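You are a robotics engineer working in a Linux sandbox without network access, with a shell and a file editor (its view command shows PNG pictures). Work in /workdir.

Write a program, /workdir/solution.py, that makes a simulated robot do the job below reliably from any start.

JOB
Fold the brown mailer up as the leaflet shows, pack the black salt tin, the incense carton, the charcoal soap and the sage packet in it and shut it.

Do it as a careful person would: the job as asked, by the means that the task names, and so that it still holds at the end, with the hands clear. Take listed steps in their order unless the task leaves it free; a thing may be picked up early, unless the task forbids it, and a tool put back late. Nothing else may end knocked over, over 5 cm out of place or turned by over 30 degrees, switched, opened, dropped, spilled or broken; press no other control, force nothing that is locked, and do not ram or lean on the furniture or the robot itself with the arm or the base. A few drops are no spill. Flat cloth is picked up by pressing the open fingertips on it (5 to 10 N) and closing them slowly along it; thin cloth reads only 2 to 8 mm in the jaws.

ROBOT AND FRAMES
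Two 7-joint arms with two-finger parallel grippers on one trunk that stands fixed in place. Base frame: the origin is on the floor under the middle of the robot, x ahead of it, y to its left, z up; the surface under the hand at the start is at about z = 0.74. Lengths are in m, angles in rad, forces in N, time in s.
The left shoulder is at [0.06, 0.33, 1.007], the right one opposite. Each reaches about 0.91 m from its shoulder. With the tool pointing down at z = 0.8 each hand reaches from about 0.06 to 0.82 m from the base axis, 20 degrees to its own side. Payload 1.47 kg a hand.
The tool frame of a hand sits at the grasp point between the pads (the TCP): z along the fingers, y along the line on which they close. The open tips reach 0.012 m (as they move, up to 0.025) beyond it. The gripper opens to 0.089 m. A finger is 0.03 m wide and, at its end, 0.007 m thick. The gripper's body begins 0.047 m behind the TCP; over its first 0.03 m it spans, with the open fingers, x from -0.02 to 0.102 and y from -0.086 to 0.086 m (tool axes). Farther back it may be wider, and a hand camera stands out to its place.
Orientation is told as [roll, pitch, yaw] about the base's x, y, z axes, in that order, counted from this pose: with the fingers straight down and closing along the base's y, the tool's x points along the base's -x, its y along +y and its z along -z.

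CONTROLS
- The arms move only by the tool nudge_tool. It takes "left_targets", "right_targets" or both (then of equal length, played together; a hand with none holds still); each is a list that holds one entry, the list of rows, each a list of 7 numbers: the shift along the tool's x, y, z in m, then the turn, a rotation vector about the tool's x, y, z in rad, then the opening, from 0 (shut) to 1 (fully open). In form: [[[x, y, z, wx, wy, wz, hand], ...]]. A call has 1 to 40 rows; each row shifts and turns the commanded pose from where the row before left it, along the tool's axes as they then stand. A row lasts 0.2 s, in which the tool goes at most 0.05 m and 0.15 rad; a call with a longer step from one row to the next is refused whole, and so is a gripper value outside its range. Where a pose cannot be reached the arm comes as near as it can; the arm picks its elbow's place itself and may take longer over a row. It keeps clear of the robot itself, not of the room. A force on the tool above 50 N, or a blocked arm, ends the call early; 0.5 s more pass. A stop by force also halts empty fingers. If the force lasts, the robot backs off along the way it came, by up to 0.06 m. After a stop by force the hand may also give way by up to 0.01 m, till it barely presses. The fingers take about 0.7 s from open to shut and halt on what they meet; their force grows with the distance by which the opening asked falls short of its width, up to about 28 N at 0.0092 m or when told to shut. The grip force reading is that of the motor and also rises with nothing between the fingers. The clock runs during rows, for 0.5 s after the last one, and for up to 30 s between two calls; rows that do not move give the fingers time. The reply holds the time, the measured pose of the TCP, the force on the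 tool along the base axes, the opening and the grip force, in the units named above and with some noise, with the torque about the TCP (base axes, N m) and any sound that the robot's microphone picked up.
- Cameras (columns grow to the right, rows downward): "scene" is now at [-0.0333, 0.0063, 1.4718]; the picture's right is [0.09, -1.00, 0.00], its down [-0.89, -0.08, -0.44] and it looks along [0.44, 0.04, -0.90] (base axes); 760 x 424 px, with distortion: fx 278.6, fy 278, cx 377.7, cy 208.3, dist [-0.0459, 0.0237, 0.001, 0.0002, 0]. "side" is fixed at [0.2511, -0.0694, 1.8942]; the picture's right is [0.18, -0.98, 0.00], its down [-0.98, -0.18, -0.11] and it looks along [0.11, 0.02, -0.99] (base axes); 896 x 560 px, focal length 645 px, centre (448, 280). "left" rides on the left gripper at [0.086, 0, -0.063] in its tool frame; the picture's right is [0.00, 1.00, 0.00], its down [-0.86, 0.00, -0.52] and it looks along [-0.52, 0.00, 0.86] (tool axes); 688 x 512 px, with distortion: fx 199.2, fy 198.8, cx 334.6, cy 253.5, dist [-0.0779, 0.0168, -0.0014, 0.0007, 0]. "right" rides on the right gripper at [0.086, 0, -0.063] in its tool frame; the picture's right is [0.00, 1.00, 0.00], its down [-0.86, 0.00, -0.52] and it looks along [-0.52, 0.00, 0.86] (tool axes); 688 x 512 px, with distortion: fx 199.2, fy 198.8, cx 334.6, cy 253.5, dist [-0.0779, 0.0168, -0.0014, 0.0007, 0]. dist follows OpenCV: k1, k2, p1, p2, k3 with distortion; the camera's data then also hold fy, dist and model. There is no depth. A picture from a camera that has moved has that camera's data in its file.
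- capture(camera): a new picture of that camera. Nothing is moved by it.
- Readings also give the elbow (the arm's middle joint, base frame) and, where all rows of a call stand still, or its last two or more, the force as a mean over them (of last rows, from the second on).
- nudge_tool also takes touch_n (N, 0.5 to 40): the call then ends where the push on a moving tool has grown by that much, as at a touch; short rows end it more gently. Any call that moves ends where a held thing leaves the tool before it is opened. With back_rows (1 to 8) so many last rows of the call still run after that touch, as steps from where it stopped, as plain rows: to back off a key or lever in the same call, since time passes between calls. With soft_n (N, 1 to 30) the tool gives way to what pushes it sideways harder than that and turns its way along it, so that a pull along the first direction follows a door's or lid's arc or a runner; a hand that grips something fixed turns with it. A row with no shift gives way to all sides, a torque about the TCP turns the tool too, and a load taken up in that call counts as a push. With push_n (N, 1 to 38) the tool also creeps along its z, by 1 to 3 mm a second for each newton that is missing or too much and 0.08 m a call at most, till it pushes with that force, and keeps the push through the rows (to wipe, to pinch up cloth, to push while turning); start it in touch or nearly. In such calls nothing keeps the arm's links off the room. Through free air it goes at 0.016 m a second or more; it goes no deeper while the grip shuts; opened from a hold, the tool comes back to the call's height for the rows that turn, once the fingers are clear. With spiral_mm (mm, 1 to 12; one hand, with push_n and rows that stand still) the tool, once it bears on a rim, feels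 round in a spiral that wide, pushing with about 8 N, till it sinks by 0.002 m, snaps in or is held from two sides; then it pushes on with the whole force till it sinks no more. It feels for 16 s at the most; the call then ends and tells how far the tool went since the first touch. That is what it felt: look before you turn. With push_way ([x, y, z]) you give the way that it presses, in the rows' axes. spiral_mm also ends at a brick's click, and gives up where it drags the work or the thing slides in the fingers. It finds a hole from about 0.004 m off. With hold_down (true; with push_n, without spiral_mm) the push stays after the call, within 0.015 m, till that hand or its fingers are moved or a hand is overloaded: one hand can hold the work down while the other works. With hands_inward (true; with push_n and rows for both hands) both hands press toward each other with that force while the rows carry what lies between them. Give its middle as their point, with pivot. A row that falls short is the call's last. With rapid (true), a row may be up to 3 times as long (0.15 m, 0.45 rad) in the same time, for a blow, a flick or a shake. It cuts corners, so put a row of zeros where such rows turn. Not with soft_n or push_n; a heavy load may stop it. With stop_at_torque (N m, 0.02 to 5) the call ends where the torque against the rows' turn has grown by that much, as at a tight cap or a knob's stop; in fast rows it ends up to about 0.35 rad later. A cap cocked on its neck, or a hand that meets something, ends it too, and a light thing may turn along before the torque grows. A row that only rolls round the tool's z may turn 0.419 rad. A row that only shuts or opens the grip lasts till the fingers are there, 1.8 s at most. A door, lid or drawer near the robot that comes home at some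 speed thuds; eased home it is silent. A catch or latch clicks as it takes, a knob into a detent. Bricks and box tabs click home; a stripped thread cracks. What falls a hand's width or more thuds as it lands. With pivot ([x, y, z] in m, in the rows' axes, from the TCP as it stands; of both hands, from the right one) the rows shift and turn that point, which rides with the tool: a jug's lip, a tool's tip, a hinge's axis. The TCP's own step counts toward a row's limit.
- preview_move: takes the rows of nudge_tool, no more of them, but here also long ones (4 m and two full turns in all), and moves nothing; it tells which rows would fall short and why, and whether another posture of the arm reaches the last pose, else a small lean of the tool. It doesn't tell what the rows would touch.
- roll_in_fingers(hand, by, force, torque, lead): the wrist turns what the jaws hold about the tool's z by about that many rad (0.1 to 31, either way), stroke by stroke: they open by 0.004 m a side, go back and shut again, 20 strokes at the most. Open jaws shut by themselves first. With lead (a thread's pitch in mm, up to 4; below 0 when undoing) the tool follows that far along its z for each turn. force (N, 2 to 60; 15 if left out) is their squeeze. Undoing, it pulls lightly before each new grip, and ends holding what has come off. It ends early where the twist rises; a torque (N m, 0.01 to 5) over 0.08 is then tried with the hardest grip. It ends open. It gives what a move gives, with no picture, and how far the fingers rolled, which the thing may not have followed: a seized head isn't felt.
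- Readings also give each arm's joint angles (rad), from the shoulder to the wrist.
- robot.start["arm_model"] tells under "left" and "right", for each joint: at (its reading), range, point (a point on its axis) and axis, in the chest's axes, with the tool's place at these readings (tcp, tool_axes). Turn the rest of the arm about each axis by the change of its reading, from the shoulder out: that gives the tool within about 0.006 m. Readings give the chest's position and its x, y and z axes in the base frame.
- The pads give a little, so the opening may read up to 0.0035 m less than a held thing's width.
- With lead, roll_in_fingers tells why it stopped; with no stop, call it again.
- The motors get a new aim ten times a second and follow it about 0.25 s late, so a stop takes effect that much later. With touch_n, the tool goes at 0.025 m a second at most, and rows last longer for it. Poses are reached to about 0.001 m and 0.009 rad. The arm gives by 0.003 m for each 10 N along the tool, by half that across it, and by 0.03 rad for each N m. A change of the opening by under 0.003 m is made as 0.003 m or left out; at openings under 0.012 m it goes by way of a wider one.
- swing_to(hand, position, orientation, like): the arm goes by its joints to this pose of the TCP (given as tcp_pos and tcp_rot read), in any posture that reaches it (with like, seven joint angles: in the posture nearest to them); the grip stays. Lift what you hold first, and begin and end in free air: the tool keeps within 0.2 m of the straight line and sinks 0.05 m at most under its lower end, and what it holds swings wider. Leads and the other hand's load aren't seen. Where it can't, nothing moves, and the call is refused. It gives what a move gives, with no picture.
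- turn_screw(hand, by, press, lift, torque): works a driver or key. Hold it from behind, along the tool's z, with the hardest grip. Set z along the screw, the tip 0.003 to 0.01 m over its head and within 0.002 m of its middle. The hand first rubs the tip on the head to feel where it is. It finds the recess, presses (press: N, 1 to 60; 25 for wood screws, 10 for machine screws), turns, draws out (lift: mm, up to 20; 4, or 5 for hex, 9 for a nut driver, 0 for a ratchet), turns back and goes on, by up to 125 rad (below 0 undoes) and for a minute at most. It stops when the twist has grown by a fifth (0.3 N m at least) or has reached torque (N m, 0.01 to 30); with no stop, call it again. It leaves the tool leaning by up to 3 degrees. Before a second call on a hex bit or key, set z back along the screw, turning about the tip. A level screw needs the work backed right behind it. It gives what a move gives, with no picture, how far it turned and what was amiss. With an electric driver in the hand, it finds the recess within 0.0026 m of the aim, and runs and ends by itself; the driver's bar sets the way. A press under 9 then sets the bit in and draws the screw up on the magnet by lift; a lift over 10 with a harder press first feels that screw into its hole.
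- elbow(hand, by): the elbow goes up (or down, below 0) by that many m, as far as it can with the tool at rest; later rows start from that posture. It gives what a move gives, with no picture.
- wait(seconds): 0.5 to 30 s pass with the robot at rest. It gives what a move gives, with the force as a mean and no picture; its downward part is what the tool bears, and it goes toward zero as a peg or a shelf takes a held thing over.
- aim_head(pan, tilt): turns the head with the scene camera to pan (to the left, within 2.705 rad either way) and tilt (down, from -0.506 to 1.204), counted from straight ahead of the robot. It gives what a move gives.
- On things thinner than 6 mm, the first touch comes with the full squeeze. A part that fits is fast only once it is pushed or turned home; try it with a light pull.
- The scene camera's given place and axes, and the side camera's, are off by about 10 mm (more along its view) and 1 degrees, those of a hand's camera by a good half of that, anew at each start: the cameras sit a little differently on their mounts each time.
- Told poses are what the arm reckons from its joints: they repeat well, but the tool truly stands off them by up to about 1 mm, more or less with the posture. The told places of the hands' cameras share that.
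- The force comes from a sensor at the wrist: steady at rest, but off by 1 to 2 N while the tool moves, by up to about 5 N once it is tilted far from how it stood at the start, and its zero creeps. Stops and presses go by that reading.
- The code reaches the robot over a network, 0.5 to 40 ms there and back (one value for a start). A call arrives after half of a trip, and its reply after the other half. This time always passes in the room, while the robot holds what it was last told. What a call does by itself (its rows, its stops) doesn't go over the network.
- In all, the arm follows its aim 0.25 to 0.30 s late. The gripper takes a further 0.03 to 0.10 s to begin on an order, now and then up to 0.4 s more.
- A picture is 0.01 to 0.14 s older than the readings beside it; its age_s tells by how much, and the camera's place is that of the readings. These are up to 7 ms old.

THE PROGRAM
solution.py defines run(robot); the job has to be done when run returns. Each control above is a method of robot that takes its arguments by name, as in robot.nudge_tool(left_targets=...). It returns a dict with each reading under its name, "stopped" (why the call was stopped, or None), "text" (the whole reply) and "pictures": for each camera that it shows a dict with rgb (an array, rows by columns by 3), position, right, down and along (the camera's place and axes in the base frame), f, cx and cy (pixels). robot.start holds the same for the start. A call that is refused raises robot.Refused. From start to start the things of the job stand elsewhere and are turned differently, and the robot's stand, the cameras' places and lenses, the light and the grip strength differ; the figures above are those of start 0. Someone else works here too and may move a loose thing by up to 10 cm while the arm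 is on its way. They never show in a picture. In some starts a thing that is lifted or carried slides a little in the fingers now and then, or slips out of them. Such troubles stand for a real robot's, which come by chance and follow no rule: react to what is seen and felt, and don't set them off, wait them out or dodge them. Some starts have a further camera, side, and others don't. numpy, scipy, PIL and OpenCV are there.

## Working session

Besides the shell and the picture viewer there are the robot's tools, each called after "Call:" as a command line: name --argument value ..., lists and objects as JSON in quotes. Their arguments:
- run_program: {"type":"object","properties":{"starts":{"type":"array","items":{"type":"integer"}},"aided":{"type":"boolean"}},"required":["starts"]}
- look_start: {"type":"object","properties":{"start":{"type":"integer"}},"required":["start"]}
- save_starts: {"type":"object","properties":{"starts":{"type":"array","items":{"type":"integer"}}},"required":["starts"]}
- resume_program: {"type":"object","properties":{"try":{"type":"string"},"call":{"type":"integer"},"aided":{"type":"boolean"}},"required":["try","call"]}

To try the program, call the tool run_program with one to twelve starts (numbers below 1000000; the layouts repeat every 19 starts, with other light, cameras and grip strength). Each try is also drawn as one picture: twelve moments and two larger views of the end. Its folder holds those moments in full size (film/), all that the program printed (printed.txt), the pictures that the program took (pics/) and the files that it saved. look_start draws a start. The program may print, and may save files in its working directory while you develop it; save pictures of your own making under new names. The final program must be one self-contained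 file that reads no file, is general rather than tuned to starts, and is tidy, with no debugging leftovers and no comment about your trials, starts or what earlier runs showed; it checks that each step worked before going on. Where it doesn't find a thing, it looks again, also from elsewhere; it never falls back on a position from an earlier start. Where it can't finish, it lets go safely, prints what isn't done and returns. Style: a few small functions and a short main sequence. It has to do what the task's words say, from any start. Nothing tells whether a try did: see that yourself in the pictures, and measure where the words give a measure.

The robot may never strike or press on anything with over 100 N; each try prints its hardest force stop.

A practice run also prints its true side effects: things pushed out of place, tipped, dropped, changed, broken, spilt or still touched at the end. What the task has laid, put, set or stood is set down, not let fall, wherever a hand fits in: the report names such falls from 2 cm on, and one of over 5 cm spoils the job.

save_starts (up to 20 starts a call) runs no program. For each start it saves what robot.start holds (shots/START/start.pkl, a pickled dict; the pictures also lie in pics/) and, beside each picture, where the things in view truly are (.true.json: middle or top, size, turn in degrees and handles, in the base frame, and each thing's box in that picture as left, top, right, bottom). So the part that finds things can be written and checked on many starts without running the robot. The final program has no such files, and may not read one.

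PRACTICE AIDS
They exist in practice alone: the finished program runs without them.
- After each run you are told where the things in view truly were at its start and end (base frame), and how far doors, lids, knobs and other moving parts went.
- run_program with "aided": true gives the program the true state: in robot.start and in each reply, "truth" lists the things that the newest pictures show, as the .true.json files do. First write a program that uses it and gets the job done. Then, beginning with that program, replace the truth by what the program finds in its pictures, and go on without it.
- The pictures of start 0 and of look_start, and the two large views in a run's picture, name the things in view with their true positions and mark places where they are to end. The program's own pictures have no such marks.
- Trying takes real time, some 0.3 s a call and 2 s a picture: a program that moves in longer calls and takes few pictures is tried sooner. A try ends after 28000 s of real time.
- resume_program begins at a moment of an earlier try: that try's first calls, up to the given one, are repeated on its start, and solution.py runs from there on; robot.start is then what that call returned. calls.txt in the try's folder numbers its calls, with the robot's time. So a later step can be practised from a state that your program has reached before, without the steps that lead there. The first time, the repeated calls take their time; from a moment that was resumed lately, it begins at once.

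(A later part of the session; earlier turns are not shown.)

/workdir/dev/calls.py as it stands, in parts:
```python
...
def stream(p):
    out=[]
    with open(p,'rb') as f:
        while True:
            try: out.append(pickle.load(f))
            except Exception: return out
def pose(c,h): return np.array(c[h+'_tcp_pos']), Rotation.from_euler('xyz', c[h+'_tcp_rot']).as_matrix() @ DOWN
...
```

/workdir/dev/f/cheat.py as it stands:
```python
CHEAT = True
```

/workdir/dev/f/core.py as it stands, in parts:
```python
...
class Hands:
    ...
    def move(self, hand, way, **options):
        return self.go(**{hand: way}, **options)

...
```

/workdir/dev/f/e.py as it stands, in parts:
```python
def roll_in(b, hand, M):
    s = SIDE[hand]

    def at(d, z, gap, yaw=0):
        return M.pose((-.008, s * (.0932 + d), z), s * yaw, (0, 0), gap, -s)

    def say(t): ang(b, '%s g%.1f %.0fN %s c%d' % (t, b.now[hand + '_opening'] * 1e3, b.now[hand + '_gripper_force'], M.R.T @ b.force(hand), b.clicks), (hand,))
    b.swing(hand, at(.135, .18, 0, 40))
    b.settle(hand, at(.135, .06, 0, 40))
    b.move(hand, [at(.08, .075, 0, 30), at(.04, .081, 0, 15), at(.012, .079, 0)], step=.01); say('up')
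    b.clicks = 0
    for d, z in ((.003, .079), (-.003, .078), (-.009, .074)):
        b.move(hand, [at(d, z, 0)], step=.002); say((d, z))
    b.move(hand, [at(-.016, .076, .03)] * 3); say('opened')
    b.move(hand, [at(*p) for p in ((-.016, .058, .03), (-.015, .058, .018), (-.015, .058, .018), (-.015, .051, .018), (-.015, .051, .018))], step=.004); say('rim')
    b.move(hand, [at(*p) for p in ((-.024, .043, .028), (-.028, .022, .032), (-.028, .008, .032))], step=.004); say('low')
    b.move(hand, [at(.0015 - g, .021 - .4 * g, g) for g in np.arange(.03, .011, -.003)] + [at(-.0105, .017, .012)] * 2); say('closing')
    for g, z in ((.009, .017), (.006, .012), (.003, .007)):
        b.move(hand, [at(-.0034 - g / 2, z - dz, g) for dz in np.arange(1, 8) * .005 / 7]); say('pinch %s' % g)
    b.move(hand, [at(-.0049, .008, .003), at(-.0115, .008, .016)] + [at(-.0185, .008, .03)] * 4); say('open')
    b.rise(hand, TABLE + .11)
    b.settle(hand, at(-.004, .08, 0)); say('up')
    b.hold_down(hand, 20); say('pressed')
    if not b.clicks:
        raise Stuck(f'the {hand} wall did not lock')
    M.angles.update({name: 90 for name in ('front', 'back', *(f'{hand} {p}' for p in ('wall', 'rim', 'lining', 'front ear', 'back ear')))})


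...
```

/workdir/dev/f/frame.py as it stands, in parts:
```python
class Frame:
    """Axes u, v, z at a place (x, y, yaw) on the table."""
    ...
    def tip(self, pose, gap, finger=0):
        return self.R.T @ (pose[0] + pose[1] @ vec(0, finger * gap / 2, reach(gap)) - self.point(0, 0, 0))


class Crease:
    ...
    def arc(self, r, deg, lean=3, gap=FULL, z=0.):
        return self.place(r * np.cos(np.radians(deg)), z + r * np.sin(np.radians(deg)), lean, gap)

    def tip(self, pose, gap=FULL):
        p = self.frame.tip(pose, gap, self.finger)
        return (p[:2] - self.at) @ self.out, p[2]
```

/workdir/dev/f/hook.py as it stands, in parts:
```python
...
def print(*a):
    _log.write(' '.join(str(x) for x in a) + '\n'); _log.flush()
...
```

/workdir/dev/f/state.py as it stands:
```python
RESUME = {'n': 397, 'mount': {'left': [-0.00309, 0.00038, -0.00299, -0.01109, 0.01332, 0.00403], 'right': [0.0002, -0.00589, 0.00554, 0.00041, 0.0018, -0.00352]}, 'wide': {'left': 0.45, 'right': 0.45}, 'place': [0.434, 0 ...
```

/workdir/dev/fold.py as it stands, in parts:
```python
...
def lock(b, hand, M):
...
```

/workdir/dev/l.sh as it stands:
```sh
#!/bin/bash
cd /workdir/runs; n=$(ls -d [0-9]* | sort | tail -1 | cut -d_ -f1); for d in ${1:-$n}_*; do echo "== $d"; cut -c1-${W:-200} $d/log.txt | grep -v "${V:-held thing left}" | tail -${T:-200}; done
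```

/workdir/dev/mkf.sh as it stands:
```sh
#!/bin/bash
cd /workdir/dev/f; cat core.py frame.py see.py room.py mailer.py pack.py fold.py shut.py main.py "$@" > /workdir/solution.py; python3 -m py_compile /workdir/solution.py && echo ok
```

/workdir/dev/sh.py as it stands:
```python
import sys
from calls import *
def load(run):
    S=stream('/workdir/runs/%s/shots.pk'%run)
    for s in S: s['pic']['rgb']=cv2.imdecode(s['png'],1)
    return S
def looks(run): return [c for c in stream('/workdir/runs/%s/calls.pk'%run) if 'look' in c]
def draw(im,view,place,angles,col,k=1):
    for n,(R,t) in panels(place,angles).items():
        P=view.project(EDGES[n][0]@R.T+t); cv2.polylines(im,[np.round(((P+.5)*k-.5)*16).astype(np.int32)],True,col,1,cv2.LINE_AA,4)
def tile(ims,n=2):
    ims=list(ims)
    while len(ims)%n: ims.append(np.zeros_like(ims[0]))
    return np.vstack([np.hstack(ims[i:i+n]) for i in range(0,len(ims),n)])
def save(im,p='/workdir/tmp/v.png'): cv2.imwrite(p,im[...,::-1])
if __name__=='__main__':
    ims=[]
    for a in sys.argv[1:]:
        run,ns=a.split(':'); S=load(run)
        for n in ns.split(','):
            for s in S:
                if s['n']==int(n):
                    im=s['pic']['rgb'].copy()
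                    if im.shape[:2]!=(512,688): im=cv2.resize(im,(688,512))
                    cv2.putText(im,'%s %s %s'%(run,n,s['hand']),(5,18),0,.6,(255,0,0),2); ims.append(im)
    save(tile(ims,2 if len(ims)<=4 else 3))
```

```bash
cd /workdir; dev/l.sh
```

```text
== 063_start1
402 up g0.0 18N [0.289 0.605 0.9  ] c0 [ 0.434  0.102 -1.   ] back=90.0 front=91.1 lfe=89.3 ll=21.2 lr=12.1 lw=84.7 lg=-1.1 rbe=84.8 rfe=86.6 rr=6.5 rw=33.9 rg=-1.1
404 (0.003, 0.079) g0.0 17N [-0.321  1.195  0.   ] c0  lfe=90.0 lw=90.4
406 (-0.003, 0.078) g0.0 18N [-0.059  3.399  1.1  ] c0  front=91.7 ll=26.7 lr=19.3
408 (-0.009, 0.074) g0.0 18N [-0.792  5.287  3.3  ] c0  back=90.6 ll=29.1 lr=33.9
410 opened g30.4 0N [1.582 1.028 2.7  ] c0  lr=28.5
412 rim g18.5 1N [-0.019  1.1    3.3  ] c0  front=91.1 lbe=89.5 ll=27.6 lr=98.1 lw=89.7
414 low g31.9 2N [-0.169 -1.803  1.5  ] c0  ll=61.6
416 closing g11.7 4N [-0.986 -0.817 -2.7  ] c0  ll=108.4 lr=69.5 rfe=86.5
418 pinch 0.009 g10.3 8N [ 0.195  0.303 -0.1  ] c0  ll=109.6
420 pinch 0.006 g9.2 11N [-3.14   2.246  7.   ] c0  ll=108.9 lr=71.2 rl=18.1 rw=36.2
422 pinch 0.003 g9.2 19N [-8.274  4.156 18.9  ] c0  ll=107.6 lr=72.6
424 open g30.4 0N [-0.296 -0.205  0.2  ] c0  ll=104.5 lr=74.6
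428 up g0.0 16N [-0.5   -0.009 -0.3  ] c0  lr=75.2
  #429 roll_in/hold_down/touch: heard: click, click
433 pressed g0.0 16N [-0.686 -0.812 18.9  ] c2  ll=90.0 lr=90.4
439  e[-0.8  3.3  0. ] lr=92/80
    cheat
445 up g0.0 18N [0.498 0.109 0.5  ] c2  back=88.9 front=90.6 ll=88.6 lr=91.8 rl=22.0 rr=9.1 rw=84.6
447 (0.003, 0.079) g0.0 18N [-0.093 -0.402  1.5  ] c0  rw=90.3
449 (-0.003, 0.078) g0.0 18N [ 0.235 -1.996  0.6  ] c0  rl=28.4 rr=14.9
451 (-0.009, 0.074) g0.0 18N [-0.709 -5.213  3.4  ] c0  rfe=90.1 rl=31.4 rr=27.7
453 opened g30.4 0N [ 1.917 -0.967  2.5  ] c0  rl=32.5 rr=24.0
455 rim g19.6 2N [-3.156 -2.555 19.5  ] c0  rbe=90.0 rl=31.3 rr=69.8
457 low g86.5 5N [ 4.434 -1.923  6.5  ] c0 [0.436 0.105 0.   ] ll=86.4 lr=93.9 rbe=94.5 rfe=94.9 rl=36.6 rr=98.6
459 closing g78.1 4N [2.721 4.548 6.8  ] c0  rbe=92.7 rfe=93.2 rl=45.9
461 pinch 0.009 g44.0 3N [0.713 5.013 3.8  ] c0  rbe=89.4 rfe=89.5 rl=61.2 rr=98.3 rw=89.1
463 pinch 0.006 g48.0 12N [ 2.517 16.246  6.2  ] c0 [ 0.436  0.099 -1.   ] ll=85.5 lr=94.9 lw=89.6 rl=62.8
465 pinch 0.003 g49.3 11N [ 2.322 15.943  4.   ] c0  
467 open g48.8 12N [ 0.629 15.513  1.   ] c0 [ 0.435  0.097 -1.   ] rl=63.6
471 up g15.6 22N [-0.055 -8.302  6.5  ] c0 [ 0.435  0.088 -1.   ] rl=62.6
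476 pressed g16.1 22N [-0.107  0.398 18.3  ] c0 [ 0.436  0.098 -1.   ] rl=63.2
```

```bash
cd /workdir; dev/py - <<'E'
from sh import *
M=Frame(looks('063_start1')[-1]['true'][0]); print(M.place)
for c in stream('/workdir/runs/063_start1/calls.pk'):
    if 'look' not in c and 443<c['n']<458:
        g=c['right_opening']; print(c['n'],c['who'],np.round((M.tip(pose(c,'right'),g,1)*(1,-1,1)-(0,.0932,0))*1e3,1),g,c['right_force'],c['right_tcp_rot'],c['right_ft_torque'])
E
dev/py dev/sh.py 063_start1:412,453,455,457
```

```text
[ 0.435  0.102 -1.   ]
444 roll_in [-8.5 12.9 78.9] 0.0 [0.5, 0.1, 0.5] [0.002, 0.005, -0.016] [-0.1, 0.04, 0.01]
446 roll_in [-8.7  3.8 79.1] 0.0 [-0.1, -0.4, 1.5] [0.002, 0.005, -0.018] [-0.07, 0.04, 0.01]
448 roll_in [-8.8 -1.3 78.4] 0.0 [0.2, -2.0, 0.6] [0.0, 0.005, -0.019] [-0.14, -0.01, 0.01]
450 roll_in [-8.  -5.9 75.3] 0.0 [-0.8, -5.2, 3.4] [-0.004, 0.005, -0.021] [-0.21, 0.02, 0.01]
452 roll_in [ -7.9 -15.8  77.5] 0.0304 [1.9, -1.0, 2.5] [0.005, -0.001, -0.012] [-0.06, 0.0, -0.02]
454 roll_in [ -7.9 -18.4  63.3] 0.0196 [-3.2, -2.5, 19.5] [0.007, -0.003, -0.012] [-0.24, 0.21, -0.04]
456 roll_in [ -4.7 -54.5  25.3] 0.0865 [4.4, -2.0, 6.5] [0.012, 0.002, -0.021] [-0.01, 0.14, 0.06]
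```

View /workdir/tmp/v.png

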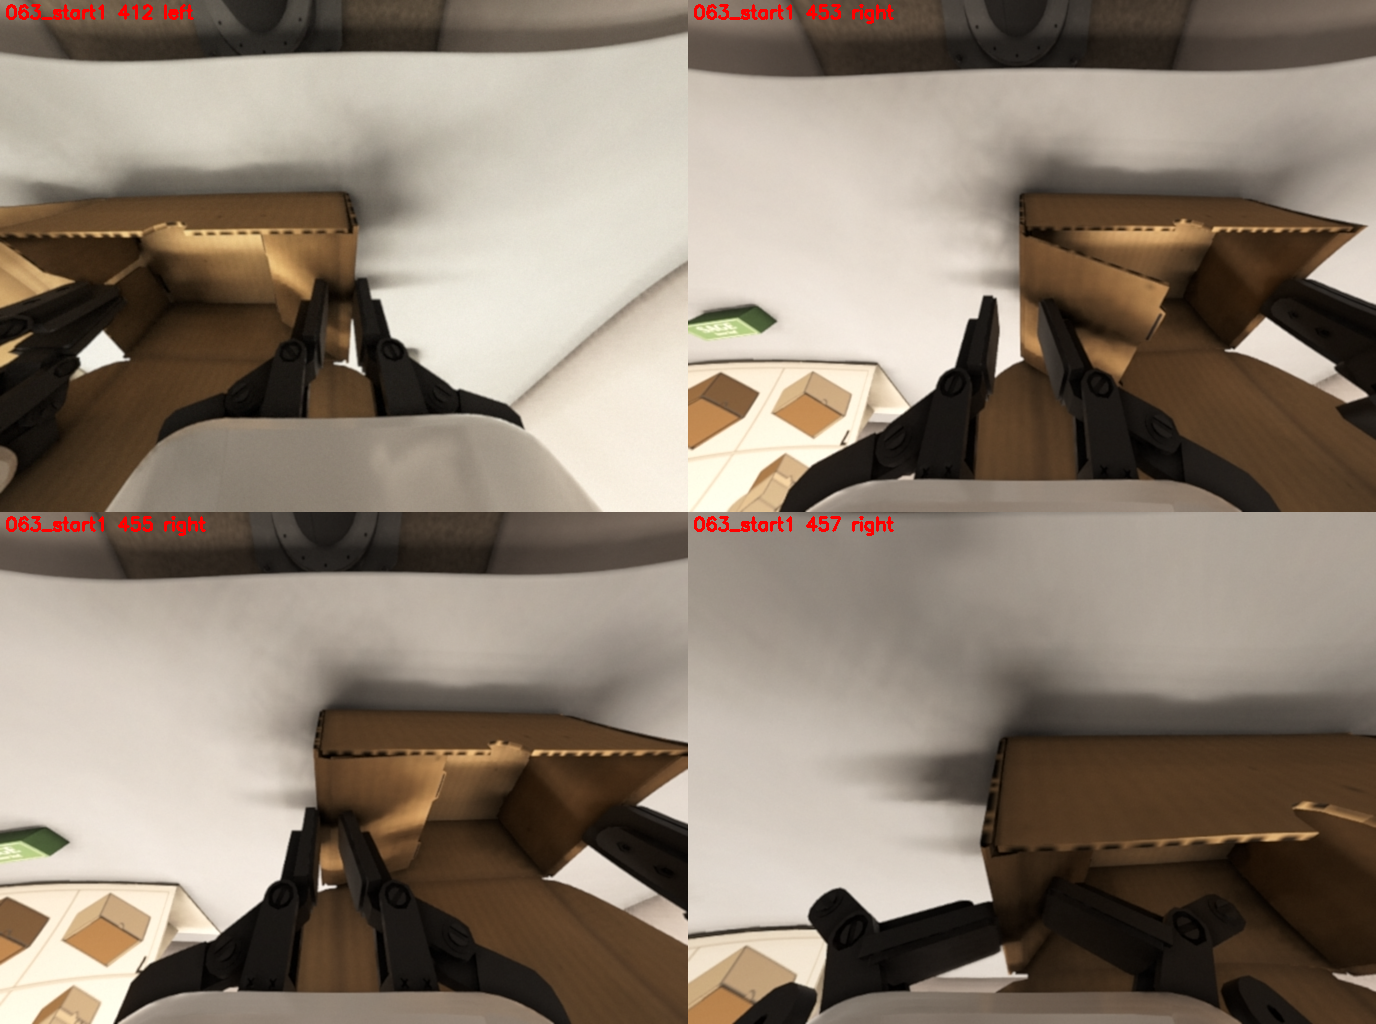

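```bash
cd /workdir
python3 - <<'E'
s=open('dev/f/e.py').read()
a=s.index("    for d, z in ((.003, .079)"); b=s.index("    b.move(hand, [at(*p) for p in ((-.024")
s=s[:a]+'''    b.move(hand, [at(d, z, 0) for d, z in ((.003, .079), (-.004, .078), (-.011, .073), (-.017, .063))], step=.002); say('pushed')
    b.move(hand, [at(-.022, .082, 0), at(-.022, .082, 0)] + [at(-.022 + g * .1, .082, g) for g in (.01, .02, .03, .03)], step=.006); say('opened')
    b.move(hand, [at(-.016, .058, .03)], step=.004); say('down')
    b.move(hand, [at(*p) for p in ((-.015, .057, .018), (-.015, .057, .018), (-.015, .051, .018), (-.015, .051, .018))], step=.004); say('rim')
'''+s[b:]
open('dev/f/e.py','w').write(s)
E
dev/mkf.sh hook.py cheat.py state.py e.py
```

```text
ok
```

Call:
resume_program --try "050_start1" --call 397 --aided true

```text
start 1: the program crashed; ended at 682 s after 75 calls; force stops 0; side effects: order box right inner is still touched; order box left roll is still touched; picture: runs/064_start1/film.png
truly, at the start (base frame, m): brown mailer middle [0.419, -0.018, 0.741], turned -98.0 degrees; black salt tin middle [0.571, 0.159, 0.749], turned 100.0 degrees; brown mailer inside top [0.423, -0.019, 0.743], turned -98.0 degrees; incense carton middle [0.728, 0.147, 0.749], turned 42.0 degrees; charcoal soap middle [0.416, -0.448, 0.749], turned 25.0 degrees; sage packet middle [0.523, -0.347, 0.749], turned 99.0 degrees; brown mailer left lid wing middle [0.606, 0.063, 0.741], turned to 0.0 degrees (shut 90.0, open 0.0); brown mailer right inner wall middle [0.393, -0.21, 0.741], turned to 0.0 degrees (shut 90.0, open 0.0); brown mailer left back ear middle [0.52, 0.084, 0.741], turned to 0.0 degrees (shut 90.0, open 0.0); brown mailer right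 wall top middle [0.397, -0.177, 0.741], turned to 0.0 degrees (shut 90.0, open 0.0); brown mailer left inner wall middle [0.445, 0.174, 0.741], turned to 0.0 degrees (shut 90.0, open 0.0); brown mailer left wall top middle [0.44, 0.14, 0.741], turned to 0.0 degrees (shut 90.0, open 0.0); leaflet middle [0.716, -0.421, 0.873], turned -91.0 degrees; brown mailer right back ear middle [0.489, -0.144, 0.741], turned to 0.0 degrees (shut 90.0, open 0.0); brown mailer left outer wall middle [0.435, 0.106, 0.741], turned to -0.0 degrees (shut 90.0, open 0.0); brown mailer right outer wall middle [0.402, -0.142, 0.741], turned to -0.0 degrees (shut 90.0, open 0.0)
truly, at the end (base frame, m): brown mailer middle [0.435, 0.106, 0.741], turned -91.0 degrees; black salt tin middle [0.605, 0.272, 0.75], turned 109.0 degrees; brown mailer inside top [0.439, 0.106, 0.743], turned -91.0 degrees; incense carton middle [0.68, 0.319, 0.749], turned 42.0 degrees; charcoal soap middle [0.416, -0.448, 0.749], turned 25.0 degrees; sage packet middle [0.523, -0.347, 0.749], turned 99.0 degrees; brown mailer left wall top middle [0.437, 0.196, 0.804], turned to 94.2 degrees (shut 90.0, open 0.0); brown mailer right inner wall middle [0.432, 0.006, 0.802], turned to 60.8 degrees (shut 90.0, open 0.0); brown mailer right wall top middle [0.431, -0.026, 0.793], turned to 58.6 degrees (shut 90.0, open 0.0); brown mailer left inner wall middle [0.437, 0.192, 0.773], turned to 85.4 degrees (shut 90.0, open 0.0); brown mailer left outer wall middle [0.437, 0.199, 0.773], turned to 90.4 degrees (shut 90.0, open 0.0); brown mailer right front ear middle [0.401, 0.016, 0.772], turned to 87.5 degrees (shut 90.0, open 0.0); brown mailer right outer wall middle [0.432, -0.007, 0.766], turned to 50.3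 degrees (shut 90.0, open 0.0); brown mailer right back ear middle [0.464, 0.015, 0.772], turned to 88.3 degrees (shut 90.0, open 0.0); brown mailer right lid wing middle [0.489, 0.0, 0.86], turned to -1.1 degrees (shut 90.0, open 0.0); brown mailer left lid wing middle [0.495, 0.21, 0.86], turned to -1.0 degrees (shut 90.0, open 0.0)
truly, parts that move: brown mailer left lid wing turns from 90 (shut) to 0 (open) degrees: 0 at the start, -1.1 to 0 on the way, -1 at the end; brown mailer right inner wall turns from 90 (shut) to 0 (open) degrees: 0 at the start, 0 to 96.3 on the way, 60.8 at the end; brown mailer left back ear turns from 90 (shut) to 0 (open) degrees: 0 at the start, 0 to 90.1 on the way, 90 at the end; brown mailer right wall top turns from 90 (shut) to 0 (open) degrees: 0 at the start, 0 to 98.6 on the way, 58.6 at the end; brown mailer left inner wall turns from 90 (shut) to 0 (open) degrees: 0 at the start, 0 to 109.3 on the way, 85.4 at the end; brown mailer left wall top turns from 90 (shut) to 0 (open) degrees: 0 at the start, 0 to 98 on the way, 94.2 at the end; brown mailer right back ear turns from 90 (shut) to 0 (open) degrees: 0 at the start, 0 to 93.5 on the way, 88.3 at the end; brown mailer left outer wall turns from 90 (shut) to 0 (open) degrees: -0 at the start, -0 to 90.4 on the way, 90.4 at the end
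Traceback (most recent call last):
  File "solution.py", line 1166, in run
    roll_in(b, 'right', M)
    ~~~~~~~^^^^^^^^^^^^^^^
  File "solution.py", line 1157, in roll_in
    raise Stuck(f'the {hand} wall did not lock')
<run_path>.Stuck: the right wall did not lock
```

```bash
cd /workdir; dev/l.sh
```

```text
== 064_start1
402 up g0.0 18N [0.189 0.603 0.8  ] c0 [ 0.434  0.102 -1.   ] back=90.0 front=91.1 lfe=89.3 ll=21.0 lr=12.0 lw=84.7 lg=-1.1 rbe=84.8 rfe=86.6 rr=6.5 rw=34.1 rg=-1.1
404 pushed g0.0 18N [-0.147  2.698  6.5  ] c0  back=90.6 front=91.7 lbe=90.0 lfe=90.0 ll=29.6 lr=66.2 lw=90.4
406 opened g29.7 0N [0.798 0.114 1.   ] c0  ll=23.5 lr=47.2 lw=84.6 rl=18.1
408 down g30.8 2N [-2.908  0.449  7.9  ] c0  lbe=88.8 lfe=89.1 ll=35.9 lr=77.3 lw=78.9
410 rim g18.5 2N [ 1.105 -0.281  1.1  ] c0  front=91.1 lbe=89.5 ll=37.7 lr=98.0 lw=89.4
412 low g31.2 0N [ 0.521 -1.191  0.6  ] c0  ll=62.6 rw=35.3
414 closing g13.2 5N [-0.796 -0.214 -2.7  ] c0  ll=106.0 lr=69.8 rw=33.9
416 pinch 0.009 g10.8 6N [0.186 0.803 0.7  ] c0  ll=109.3
418 pinch 0.006 g9.2 10N [-2.671  4.054  7.7  ] c0  ll=108.6 lr=71.5
420 pinch 0.003 g9.2 22N [-7.607  6.068 19.6  ] c0  ll=107.4 lr=72.7
422 open g30.4 0N [-0.102  0.098 -0.2  ] c0  ll=104.0 lr=75.2
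426 up g0.0 16N [ 0.005 -0.3   -0.3  ] c0  
  #427 roll_in/hold_down/touch: heard: click, click
431 pressed g0.0 16N [-1.893 -0.433 20.9  ] c2  ll=90.1 lr=90.4 lw=90.4
437  e[-0.4  4.5 -0.4] lfe=90/77 lr=93/48 lw=90/98
    cheat
443 up g0.0 18N [ 0.505 -0.291  0.7  ] c2  back=89.4 front=90.6 ll=87.4 lr=93.0 rl=22.4 rr=9.3 rw=85.4
445 pushed g0.0 18N [ 0.423 -1.293  5.4  ] c0  rbe=90.0 rfe=90.0 rl=30.9 rr=66.7 rw=90.4
447 opened g29.9 0N [0.489 0.609 1.3  ] c0  rl=24.5 rr=46.6 rw=84.4
449 down g30.4 1N [-2.773 -1.549  8.4  ] c0  rbe=88.5 rfe=88.8 rl=34.3 rr=78.0 rw=78.0
451 rim g18.7 3N [-7.08  -1.224 21.3  ] c0  rbe=90.0 rfe=90.0 rl=31.1 rr=74.0 rw=90.4
453 low g61.2 10N [ 1.745 -8.271  8.3  ] c0 [0.437 0.108 0.   ] back=88.9 ll=85.2 lr=94.1 rbe=93.5 rfe=94.0 rl=60.3 rr=98.6
455 closing g55.2 7N [ 1.529 -1.674  0.7  ] c0 [ 0.435  0.107 -1.   ] back=89.4 rbe=91.6 rfe=91.8 rl=83.3 rr=82.1
457 pinch 0.009 g55.2 8N [-1.146 -3.12   6.9  ] c0  rbe=91.0 rfe=91.1
459 pinch 0.006 g56.1 8N [-0.658 -2.412  8.3  ] c0  
461 pinch 0.003 g56.8 9N [-0.786 -0.814  8.3  ] c0  rl=84.6 rr=81.2
463 open g53.2 5N [ 1.54  -2.273  2.1  ] c0  rbe=90.0 rfe=90.0 rl=96.3 rr=73.8
467 up g0.0 18N [-0.203  0.196 -0.1  ] c0  rfe=86.9 rl=57.2 rr=54.6
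472 pressed g0.0 16N [-0.186 -0.803 20.8  ] c0  rbe=88.3 rfe=87.5 rl=60.8 rr=58.6 rw=50.3
```

```bash
cd /workdir; dev/py - <<'E'
from sh import *
S=load('064_start1'); ims=[]
for n in (406,408,410,447,449,451):
    s=[s for s in S if s['n']==n][0]; im=s['pic']['rgb'][200:400,240:450]
    im=cv2.resize((255*(im/255.)**.6).astype(np.uint8),None,fx=2.4,fy=2.4,interpolation=cv2.INTER_CUBIC); cv2.putText(im,str(n),(5,20),0,.7,(255,0,0),2); ims.append(im)
save(tile(ims,3))
M=Frame(looks('064_start1')[-1]['true'][0]); print(M.place)
for c in stream('/workdir/runs/064_start1/calls.pk'):
    if 'look' not in c and (443<c['n']<452 or 402<c['n']<410):
        h,s=('right',-1) if c['n']>440 else ('left',1)
        g=c[h+'_opening']; print(c['n'],c['who'],np.round((M.tip(pose(c,h),g,-s)*(1,s,1)-(0,.0932,0))*1e3,1),g,c[h+'_force'],c[h+'_tcp_rot'],c[h+'_ft_torque'])
E
```

```text
[ 0.435  0.103 -1.   ]
403 roll_in [ -7.2 -19.3  67.8] 0.0 [-0.1, 2.7, 6.5] [0.002, -0.007, -0.023] [0.11, 0.09, -0.01]
405 roll_in [ -8.9 -20.   82.8] 0.0297 [0.8, 0.1, 1.0] [0.0, -0.004, -0.018] [0.02, -0.01, 0.02]
407 roll_in [ -8.9 -18.5  61.9] 0.0308 [-2.9, 0.5, 7.9] [-0.001, -0.004, -0.018] [-0.06, 0.04, -0.02]
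409 roll_in [ -8.3 -17.3  54.1] 0.0185 [1.1, -0.3, 1.1] [0.0, -0.004, -0.016] [-0.07, 0.01, 0.01]
444 roll_in [ -6.4 -17.8  66.4] 0.0 [0.4, -1.3, 5.4] [0.002, -0.003, -0.021] [-0.15, 0.06, 0.02]
446 roll_in [ -7.7 -18.8  82.4] 0.0299 [0.5, 0.6, 1.3] [0.004, -0.002, -0.019] [-0.09, 0.02, 0.0]
448 roll_in [ -7.9 -16.5  61.9] 0.0304 [-2.8, -1.5, 8.4] [0.004, -0.002, -0.018] [-0.11, 0.07, 0.07]
450 roll_in [ -7.5 -18.4  63.1] 0.0187 [-7.1, -1.1, 21.3] [0.004, -0.003, -0.019] [-0.35, 0.22, -0.06]
```

View /workdir/tmp/v.png

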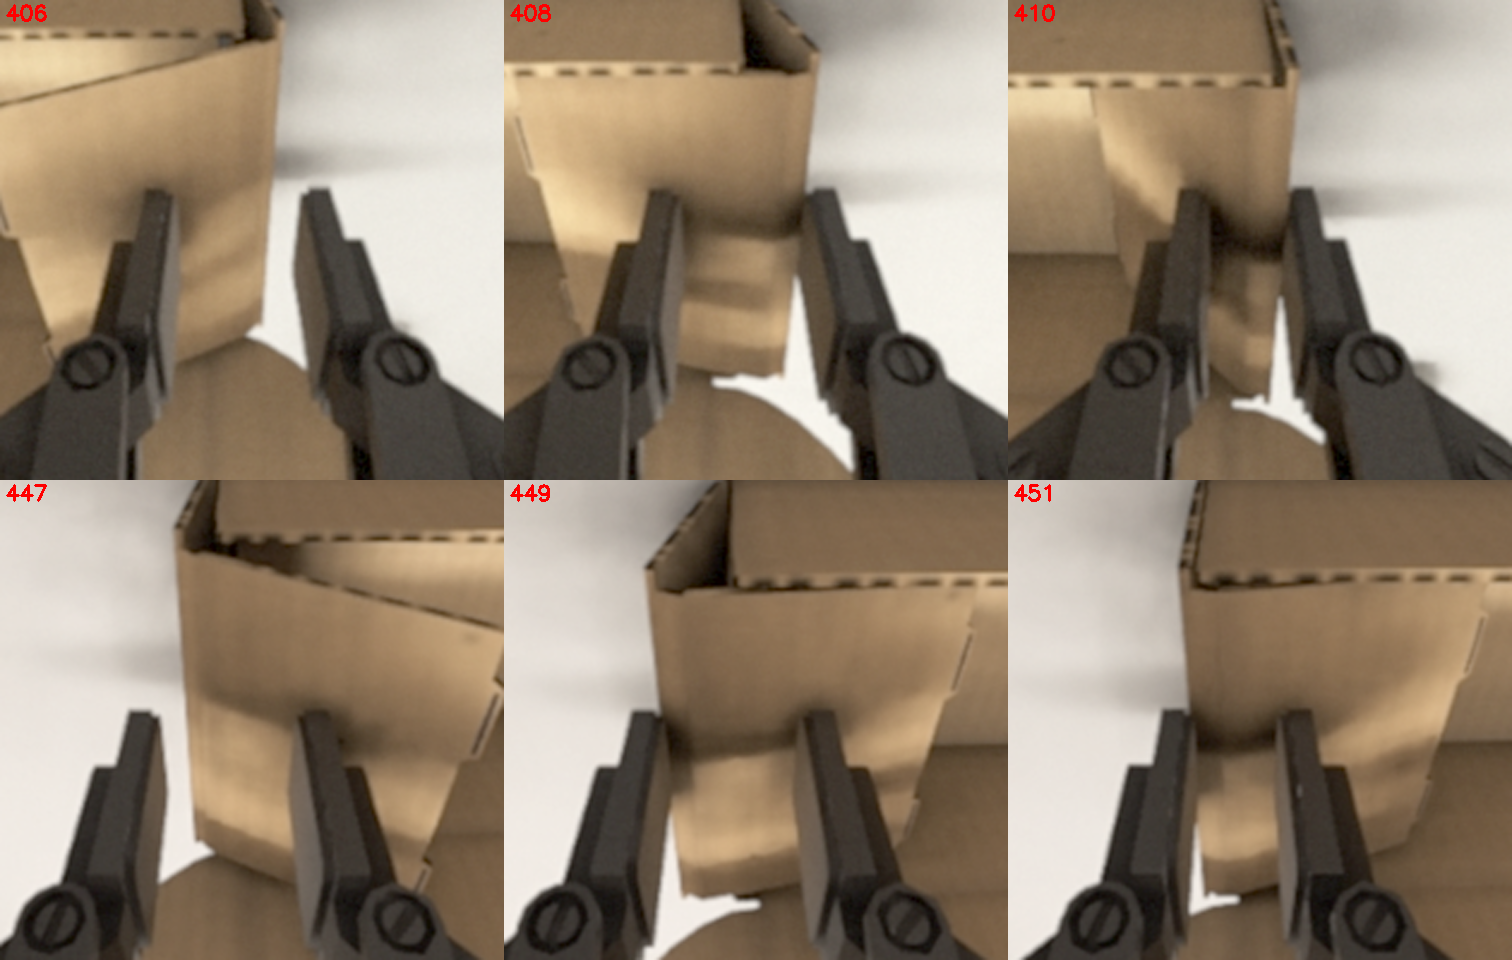

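```bash
cd /workdir
python3 - <<'E'
s=open('dev/f/e.py').read()
a=s.index("    b.move(hand, [at(d, z, 0) for d, z in ((.003"); b=s.index("    b.move(hand, [at(.0015 - g, .021")
s=s[:a]+'''    b.move(hand, [at(d, z, 0) for d, z in ((.003, .079), (-.004, .078), (-.011, .073), (-.018, .063))], step=.002); say('pushed')
    b.move(hand, [at(-.024, .054, 0)], step=.002); say('more')
    b.move(hand, [at(-.026, .046, 0)], step=.002); say('more')
    b.move(hand, [at(-.03, .06, 0)] + [at(-.028, .075, g) for g in (0, .01, .02, .03, .04, .05, .05)], step=.006); say('opened')
    b.move(hand, [at(*p) for p in ((-.036, .064, .055), (-.036, .05, .052))], step=.004); say('down')
    b.move(hand, [at(*p) for p in ((-.034, .037, .04), (-.031, .022, .035), (-.028, .008, .032))], step=.004); say('low')
'''+s[b:]
open('dev/f/e.py','w').write(s)
E
dev/mkf.sh hook.py cheat.py state.py e.py
```

```text
ok
```

Call:
resume_program --try "050_start1" --call 397 --aided true

```text
start 1: the program crashed; ended at 615 s after 36 calls; force stops 0; side effects: order box right front ear is still touched; order box right back ear is still touched; order box left inner is still touched; order box right dust is still touched; picture: runs/065_start1/film.png
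truly, at the start (base frame, m): brown mailer middle [0.419, -0.018, 0.741], turned -98.0 degrees; black salt tin middle [0.571, 0.159, 0.749], turned 100.0 degrees; brown mailer inside top [0.423, -0.019, 0.743], turned -98.0 degrees; incense carton middle [0.728, 0.147, 0.749], turned 42.0 degrees; charcoal soap middle [0.416, -0.448, 0.749], turned 25.0 degrees; sage packet middle [0.523, -0.347, 0.749], turned 99.0 degrees; brown mailer left lid wing middle [0.606, 0.063, 0.741], turned to 0.0 degrees (shut 90.0, open 0.0); brown mailer right inner wall middle [0.393, -0.21, 0.741], turned to 0.0 degrees (shut 90.0, open 0.0); brown mailer left back ear middle [0.52, 0.084, 0.741], turned to 0.0 degrees (shut 90.0, open 0.0); brown mailer right wall top middle [0.397, -0.177, 0.741], turned to 0.0 degrees (shut 90.0, open 0.0); brown mailer left inner wall middle [0.445, 0.174, 0.741], turned to 0.0 degrees (shut 90.0, open 0.0); brown mailer left wall top middle [0.44, 0.14, 0.741], turned to 0.0 degrees (shut 90.0, open 0.0); leaflet middle [0.716, -0.421, 0.873], turned -91.0 degrees; brown mailer right back ear middle [0.489, -0.144, 0.741], turned to 0.0 degrees (shut 90.0, open 0.0); brown mailer left outer wall middle [0.435, 0.106, 0.741], turned to -0.0 degrees (shut 90.0, open 0.0); brown mailer right outer wall middle [0.402, -0.142, 0.741], turned to -0.0 degrees (shut 90.0, open 0.0)
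truly, at the end (base frame, m): brown mailer middle [0.435, 0.102, 0.741], turned -91.0 degrees; black salt tin middle [0.605, 0.272, 0.75], turned 109.0 degrees; brown mailer inside top [0.439, 0.102, 0.743], turned -91.0 degrees; incense carton middle [0.68, 0.319, 0.749], turned 42.0 degrees; charcoal soap middle [0.416, -0.448, 0.749], turned 25.0 degrees; sage packet middle [0.523, -0.347, 0.749], turned 99.0 degrees; brown mailer left inner wall middle [0.437, 0.211, 0.8], turned to 74.0 degrees (shut 90.0, open 0.0); brown mailer right back ear middle [0.465, 0.01, 0.771], turned to 85.7 degrees (shut 90.0, open 0.0); brown mailer right front ear middle [0.403, 0.012, 0.771], turned to 87.0 degrees (shut 90.0, open 0.0); brown mailer right outer wall middle [0.433, -0.016, 0.76], turned to 36.6 degrees (shut 90.0, open 0.0); brown mailer left front ear middle [0.406, 0.194, 0.771], turned to 87.5 degrees (shut 90.0, open 0.0); brown mailer right wall top middle [0.432, -0.044, 0.781], turned to 6.5 degrees (shut 90.0, open 0.0); brown mailer left wall top middle [0.437, 0.241, 0.789], turned to 48.1 degrees (shut 90.0, open 0.0); brown mailer left back ear middle [0.468, 0.193, 0.771], turned to 86.9 degrees (shut 90.0, open 0.0); brown mailer left outer wall middle [0.437, 0.219, 0.764], turned to 44.0 degrees (shut 90.0, open 0.0); brown mailer left lid wing middle [0.495, 0.207, 0.86], turned to -1.1 degrees (shut 90.0, open 0.0)
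truly, parts that move: brown mailer left lid wing turns from 90 (shut) to 0 (open) degrees: 0 at the start, -1.1 to 0 on the way, -1.1 at the end; brown mailer right inner wall turns from 90 (shut) to 0 (open) degrees: 0 at the start, 0 to 18.1 on the way, 18.1 at the end; brown mailer left back ear turns from 90 (shut) to 0 (open) degrees: 0 at the start, 0 to 89.9 on the way, 86.9 at the end; brown mailer right wall top turns from 90 (shut) to 0 (open) degrees: 0 at the start, 0 to 6.5 on the way, 6.5 at the end; brown mailer left inner wall turns from 90 (shut) to 0 (open) degrees: 0 at the start, 0 to 110.7 on the way, 74 at the end; brown mailer left wall top turns from 90 (shut) to 0 (open) degrees: 0 at the start, 0 to 93.3 on the way, 48.1 at the end; brown mailer right back ear turns from 90 (shut) to 0 (open) degrees: 0 at the start, 0 to 85.9 on the way, 85.7 at the end; brown mailer left outer wall turns from 90 (shut) to 0 (open) degrees: -0 at the start, -0 to 90.3 on the way, 44 at the end
Traceback (most recent call last):
  File "solution.py", line 1164, in run
    roll_in(b, 'left', M)
    ~~~~~~~^^^^^^^^^^^^^^
  File "solution.py", line 1158, in roll_in
    raise Stuck(f'the {hand} wall did not lock')
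<run_path>.Stuck: the left wall did not lock
```

```bash
cd /workdir; dev/l.sh
```

```text
== 065_start1
402 up g0.0 18N [0.289 0.605 0.9  ] c0 [ 0.434  0.102 -1.   ] back=90.0 front=91.1 lfe=89.3 ll=21.2 lr=12.1 lw=84.7 lg=-1.1 rbe=84.8 rfe=86.6 rr=6.5 rw=33.9 rg=-1.1
404 pushed g0.0 18N [-0.754  3.087  7.9  ] c0  back=90.6 front=91.7 lbe=89.9 lfe=89.9 ll=31.4 lr=67.2 lw=90.3
406 more g0.0 18N [ 0.612 -0.689  4.6  ] c0  front=91.1 ll=46.6 lr=78.6
408 more g0.0 18N [ 0.114 -0.798  3.9  ] c0  ll=42.6 lr=93.3 lw=89.4
410 opened g50.4 0N [-0.402  0.093  0.5  ] c0  front=91.7 lfe=88.8 ll=31.0 lr=69.6 lw=70.4
412 down g53.9 5N [-2.493 -0.444  9.9  ] c0  lbe=88.8 ll=72.9 lr=47.2 lw=76.8
414 low g33.7 1N [ 0.107 -0.398  0.8  ] c0  front=91.1 lbe=89.4 ll=97.2 lr=63.0 lw=88.5
416 closing g11.7 3N [-0.482 -1.009 -2.2  ] c0  ll=108.2 lr=69.5 lw=89.8 rfe=86.9
418 pinch 0.009 g9.7 4N [0.698 0.112 0.5  ] c0  ll=110.7 rl=18.1 rw=36.0
420 pinch 0.006 g9.2 14N [-4.432  1.823 12.5  ] c0  
422 pinch 0.003 g9.7 16N [-6.879  4.481 19.7  ] c0  
424 open g29.9 0N [ 0.316 -0.895 -0.2  ] c0  ll=100.8 lr=68.5 lw=89.2
428 up g0.0 18N [-0.198 -0.103 -0.1  ] c0  front=91.7 lfe=87.5 ll=66.6 lr=43.8
433 pressed g0.0 18N [-0.9   -0.016 19.6  ] c0  lbe=86.9 ll=74.0 lr=48.1 lw=44.0
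```

```bash
cd /workdir
python3 - <<'E'
s=open('dev/f/e.py').read()
s=s.replace('''    def at(d, z, gap, yaw=0):
        return M.pose((-.008, s * (.0932 + d), z), s * yaw, (0, 0), gap, -s)''','''    def at(d, z, gap, lean=0, yaw=0):
        return M.pose((-.008, s * (.0932 + d), z), s * yaw, (0, s * lean), gap, -s)''')
s=s.replace(", 0, 40))",", 0, 0, 40))").replace("at(.08, .075, 0, 30), at(.04, .081, 0, 15)","at(.08, .075, 0, 0, 30), at(.04, .081, 0, 0, 15)")
a=s.index("    b.move(hand, [at(d, z, 0) for d, z in ((.003"); b=s.index("    b.move(hand, [at(.0015 - g, .021")
s=s[:a]+'''    b.move(hand, [at(d, z, 0) for d, z in ((.003, .079), (-.004, .078), (-.011, .073), (-.017, .063))], step=.002); say('pushed')
    b.move(hand, [at(-.017, .073, g) for g in (0, *np.linspace(0, .036, 10))], step=.004); say('opened')
    b.move(hand, [at(-.018, .066, .036, 20)], step=.002); say('leant')
    b.move(hand, [at(-.017, .062, g, 20) for g in (.031, .026, .022, .022)], step=.004); say('backed')
    b.move(hand, [at(-.016, .05, .019, 10)] * 2, step=.002); say('rim')
    b.move(hand, [at(*p) for p in ((-.024, .043, .028), (-.028, .022, .032), (-.028, .008, .032))], step=.004); say('low')
'''+s[b:]
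open('dev/f/e.py','w').write(s)
E
dev/mkf.sh hook.py cheat.py state.py e.py
```

```text
ok
```

Call:
resume_program --try "050_start1" --call 397 --aided true

```text
start 1: the program ran to its end; ended at 691 s after 88 calls; force stops 0; side effects: none; picture: runs/066_start1/film.png
truly, at the start (base frame, m): brown mailer middle [0.419, -0.018, 0.741], turned -98.0 degrees; black salt tin middle [0.571, 0.159, 0.749], turned 100.0 degrees; brown mailer inside top [0.423, -0.019, 0.743], turned -98.0 degrees; incense carton middle [0.728, 0.147, 0.749], turned 42.0 degrees; charcoal soap middle [0.416, -0.448, 0.749], turned 25.0 degrees; sage packet middle [0.523, -0.347, 0.749], turned 99.0 degrees; brown mailer left lid wing middle [0.606, 0.063, 0.741], turned to 0.0 degrees (shut 90.0, open 0.0); brown mailer right inner wall middle [0.393, -0.21, 0.741], turned to 0.0 degrees (shut 90.0, open 0.0); brown mailer left back ear middle [0.52, 0.084, 0.741], turned to 0.0 degrees (shut 90.0, open 0.0); brown mailer right wall top middle [0.397, -0.177, 0.741], turned to 0.0 degrees (shut 90.0, open 0.0); brown mailer left inner wall middle [0.445, 0.174, 0.741], turned to 0.0 degrees (shut 90.0, open 0.0); brown mailer left wall top middle [0.44, 0.14, 0.741], turned to 0.0 degrees (shut 90.0, open 0.0); leaflet middle [0.716, -0.421, 0.873], turned -91.0 degrees; brown mailer right back ear middle [0.489, -0.144, 0.741], turned to 0.0 degrees (shut 90.0, open 0.0); brown mailer left outer wall middle [0.435, 0.106, 0.741], turned to -0.0 degrees (shut 90.0, open 0.0); brown mailer right outer wall middle [0.402, -0.142, 0.741], turned to -0.0 degrees (shut 90.0, open 0.0)
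truly, at the end (base frame, m): brown mailer middle [0.435, 0.102, 0.741], turned -91.0 degrees; black salt tin middle [0.605, 0.272, 0.75], turned 109.0 degrees; brown mailer inside top [0.439, 0.102, 0.743], turned -91.0 degrees; incense carton middle [0.68, 0.319, 0.749], turned 42.0 degrees; charcoal soap middle [0.416, -0.448, 0.749], turned 25.0 degrees; sage packet middle [0.523, -0.347, 0.749], turned 99.0 degrees; brown mailer left lid wing middle [0.493, 0.207, 0.86], turned to -1.0 degrees (shut 90.0, open 0.0); brown mailer right lid wing middle [0.491, -0.004, 0.86], turned to -1.1 degrees (shut 90.0, open 0.0); brown mailer right wall top middle [0.434, 0.012, 0.804], turned to 91.8 degrees (shut 90.0, open 0.0); brown mailer left wall top middle [0.436, 0.193, 0.804], turned to 94.0 degrees (shut 90.0, open 0.0); brown mailer left outer wall middle [0.436, 0.196, 0.773], turned to 89.6 degrees (shut 90.0, open 0.0); brown mailer right outer wall middle [0.434, 0.009, 0.773], turned to 89.6 degrees (shut 90.0, open 0.0); brown mailer right front ear middle [0.403, 0.013, 0.772], turned to 89.5 degrees (shut 90.0, open 0.0); brown mailer left front ear middle [0.405, 0.193, 0.772], turned to 89.5 degrees (shut 90.0, open 0.0); brown mailer right inner wall middle [0.434, 0.016, 0.773], turned to 87.6 degrees (shut 90.0, open 0.0); brown mailer left inner wall middle [0.436, 0.189, 0.773], turned to 85.4 degrees (shut 90.0, open 0.0)
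truly, parts that move: brown mailer left lid wing turns from 90 (shut) to 0 (open) degrees: 0 at the start, -1.1 to 0 on the way, -1 at the end; brown mailer right inner wall turns from 90 (shut) to 0 (open) degrees: 0 at the start, 0 to 99.4 on the way, 87.6 at the end; brown mailer left back ear turns from 90 (shut) to 0 (open) degrees: 0 at the start, 0 to 90 on the way, 89.6 at the end; brown mailer right wall top turns from 90 (shut) to 0 (open) degrees: 0 at the start, 0 to 98.5 on the way, 91.8 at the end; brown mailer left inner wall turns from 90 (shut) to 0 (open) degrees: 0 at the start, 0 to 104.4 on the way, 85.4 at the end; brown mailer left wall top turns from 90 (shut) to 0 (open) degrees: 0 at the start, 0 to 98 on the way, 94 at the end; brown mailer right back ear turns from 90 (shut) to 0 (open) degrees: 0 at the start, 0 to 90.1 on the way, 89.5 at the end; brown mailer left outer wall turns from 90 (shut) to 0 (open) degrees: -0 at the start, -0 to 90.4 on the way, 89.6 at the end
```

```bash
cd /workdir; dev/l.sh
```

```text
== 066_start1
402 up g0.0 18N [0.189 0.603 0.8  ] c0 [ 0.434  0.102 -1.   ] back=90.0 front=91.1 lfe=89.3 ll=21.0 lr=12.0 lw=84.7 lg=-1.1 rbe=84.8 rfe=86.6 rr=6.5 rw=34.1 rg=-1.1
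404 pushed g0.0 18N [-0.045  2.6    6.4  ] c0  back=90.6 front=91.7 lbe=89.9 lfe=89.9 ll=30.4 lr=66.3 lw=90.4
406 opened g35.6 0N [-0.896 -0.216  2.1  ] c0  ll=25.5 lr=54.6 lw=88.4
  #407 roll_in: stopped in row 2 (left hand): the arm was blocked (forearm on something outside); the commanded pose is now the measured one
408 leant g35.6 0N [-0.103  0.198  1.9  ] c0  back=88.9 front=90.6 ll=24.8 lr=50.1 lw=90.0 rbe=86.1 rfe=88.2 rl=18.1 rw=36.7
  #409 roll_in: stopped in row 3 (left hand): the arm was blocked (forearm on something outside); the commanded pose is now the measured one
410 backed g32.3 0N [-0.205  0.296  1.7  ] c0  back=87.7 front=90.0 lr=52.1 lw=89.4
  #411 roll_in: hardest press of base, trunk or arm so far: 82 N
  #411 roll_in: stopped in row 7 (left hand): the arm was blocked (forearm on something outside); the commanded pose is now the measured one
412 rim g21.6 1N [-1.102  0.081  2.6  ] c0  back=85.4 front=87.7 lbe=88.8 ll=29.2 lr=64.3 lw=85.2 rbe=86.7 rfe=88.7
  #413 roll_in: hardest press of base, trunk or arm so far: 82 N
414 low g31.7 1N [ 0.121 -1.198  1.   ] c0  back=86.0 lbe=89.5 ll=61.7 lr=98.0 lw=89.9
  #415 roll_in: hardest press of base, trunk or arm so far: 82 N
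416 closing g14.7 7N [ 0.51  -0.591 -0.7  ] c0 [ 0.435  0.104 -1.   ] back=86.6 front=88.3 ll=103.7 lr=70.9
  #417 roll_in: hardest press of base, trunk or arm so far: 82 N
418 pinch 0.009 g9.2 14N [ 0.775  1.414 -0.8  ] c0 [ 0.435  0.102 -1.   ] ll=104.4 lr=75.9 rbe=85.9
  #419 roll_in: hardest press of base, trunk or arm so far: 82 N
420 pinch 0.006 g9.2 14N [-3.252  2.944  9.7  ] c0  ll=103.7 lr=76.6
  #421 roll_in: heard: click, click
  #421 roll_in: hardest press of base, trunk or arm so far: 82 N
422 pinch 0.003 g9.2 16N [-6.188  4.993 19.1  ] c2  ll=100.6 lr=79.8
  #423 roll_in: hardest press of base, trunk or arm so far: 82 N
424 open g30.4 0N [-0.202  0.096 -0.3  ] c2  back=87.1 front=88.9 ll=99.4
  #425 roll_in/rise: hardest press of base, trunk or arm so far: 82 N
  #426 roll_in/settle: hardest press of base, trunk or arm so far: 82 N
  #427 roll_in/settle: hardest press of base, trunk or arm so far: 82 N
428 up g0.0 18N [-0.098 -0.102 -0.4  ] c2  
  #429 roll_in/hold_down/touch: hardest press of base, trunk or arm so far: 82 N
433 pressed g0.0 16N [ 0.903 -0.184 18.2  ] c2  back=87.7 ll=87.3 lr=93.1
  #434 home/rise: hardest press of base, trunk or arm so far: 82 N
  #435 home: hardest press of base, trunk or arm so far: 82 N
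  #436 home/swing: hardest press of base, trunk or arm so far: 82 N
438  e[-0.9  2.6 -0.4] lbe=90/94 ll=86/90 lr=94/77
    cheat
  #440 roll_in/swing: hardest press of base, trunk or arm so far: 82 N
  #441 roll_in/settle: hardest press of base, trunk or arm so far: 82 N
  #442 roll_in/settle: hardest press of base, trunk or arm so far: 82 N
  #443 roll_in: hardest press of base, trunk or arm so far: 82 N
444 up g0.0 13N [ 0.402 -0.093  0.7  ] c2  ll=86.3 lr=94.1 rfe=89.1 rl=21.9 rr=9.1 rw=85.8
  #445 roll_in: hardest press of base, trunk or arm so far: 82 N
446 pushed g0.0 14N [-0.377 -1.307  5.1  ] c0  lw=89.8 rbe=90.0 rfe=90.0 rl=29.7 rr=71.0 rw=90.4
  #447 roll_in: hardest press of base, trunk or arm so far: 82 N
448 opened g36.3 0N [-0.51   0.591  1.9  ] c0  rl=25.7 rr=54.8 rw=89.2
  #449 roll_in: hardest press of base, trunk or arm so far: 82 N
450 leant g36.3 1N [0.688 0.712 2.3  ] c0  rbe=89.3 rl=29.1 rr=66.1 rw=88.1
  #451 roll_in: hardest press of base, trunk or arm so far: 82 N
452 backed g23.1 2N [0.296 0.205 2.6  ] c0  rl=32.1 rr=77.5 rw=87.2
  #453 roll_in: hardest press of base, trunk or arm so far: 82 N
454 rim g19.6 3N [-0.888 -0.716  6.4  ] c0  rl=36.4 rr=98.5 rw=89.3
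  #455 roll_in: hardest press of base, trunk or arm so far: 82 N
456 low g32.3 0N [0.079 1.202 1.1  ] c0  rl=60.7
  #457 roll_in: hardest press of base, trunk or arm so far: 82 N
458 closing g12.3 2N [-0.169 -1.803 -0.3  ] c0  rl=99.4 rr=79.8 rw=89.6
  #459 roll_in: heard: click, click
  #459 roll_in: hardest press of base, trunk or arm so far: 82 N
460 pinch 0.009 g9.9 2N [-0.049 -2.901  2.9  ] c2  back=89.4 front=89.4 rl=98.8 rr=80.8
  #461 roll_in: hardest press of base, trunk or arm so far: 82 N
462 pinch 0.006 g9.7 10N [-4.184 -6.674 12.2  ] c2  rr=81.6
  #463 roll_in: hardest press of base, trunk or arm so far: 82 N
464 pinch 0.003 g9.7 11N [-2.39  -6.343 13.   ] c2  
  #465 roll_in: hardest press of base, trunk or arm so far: 82 N
466 open g29.7 0N [-0.212  0.696 -0.3  ] c2  lw=89.6 rl=97.5 rw=89.6
  #467 roll_in/rise: hardest press of base, trunk or arm so far: 82 N
  #468 roll_in/settle: hardest press of base, trunk or arm so far: 82 N
  #469 roll_in/settle: hardest press of base, trunk or arm so far: 82 N
470 up g0.0 18N [-0.209  0.496 -0.2  ] c2  
  #471 roll_in/hold_down/touch: hardest press of base, trunk or arm so far: 82 N
475 pressed g0.0 16N [ 0.109 -0.498 20.   ] c2  rl=88.4 rr=90.9 rw=90.4
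  #476 home/rise: hardest press of base, trunk or arm so far: 82 N
  #477 home/rise: hardest press of base, trunk or arm so far: 82 N
  #478 home: hardest press of base, trunk or arm so far: 85 N
  #478 home: stopped in row 2 (left hand): the arm was blocked (forearm on something outside); the commanded pose is now the measured one
  #479 home/swing: hardest press of base, trunk or arm so far: 85 N
  #480 home/rise: hardest press of base, trunk or arm so far: 85 N
  #481 home: hardest press of base, trunk or arm so far: 85 N
  #482 home/swing: hardest press of base, trunk or arm so far: 85 N
484  e[-0.  -1.2  0. ] lfe=90/82 lr=94/100 lw=90/94 rl=88/25 rr=92/64 rw=90/96
```

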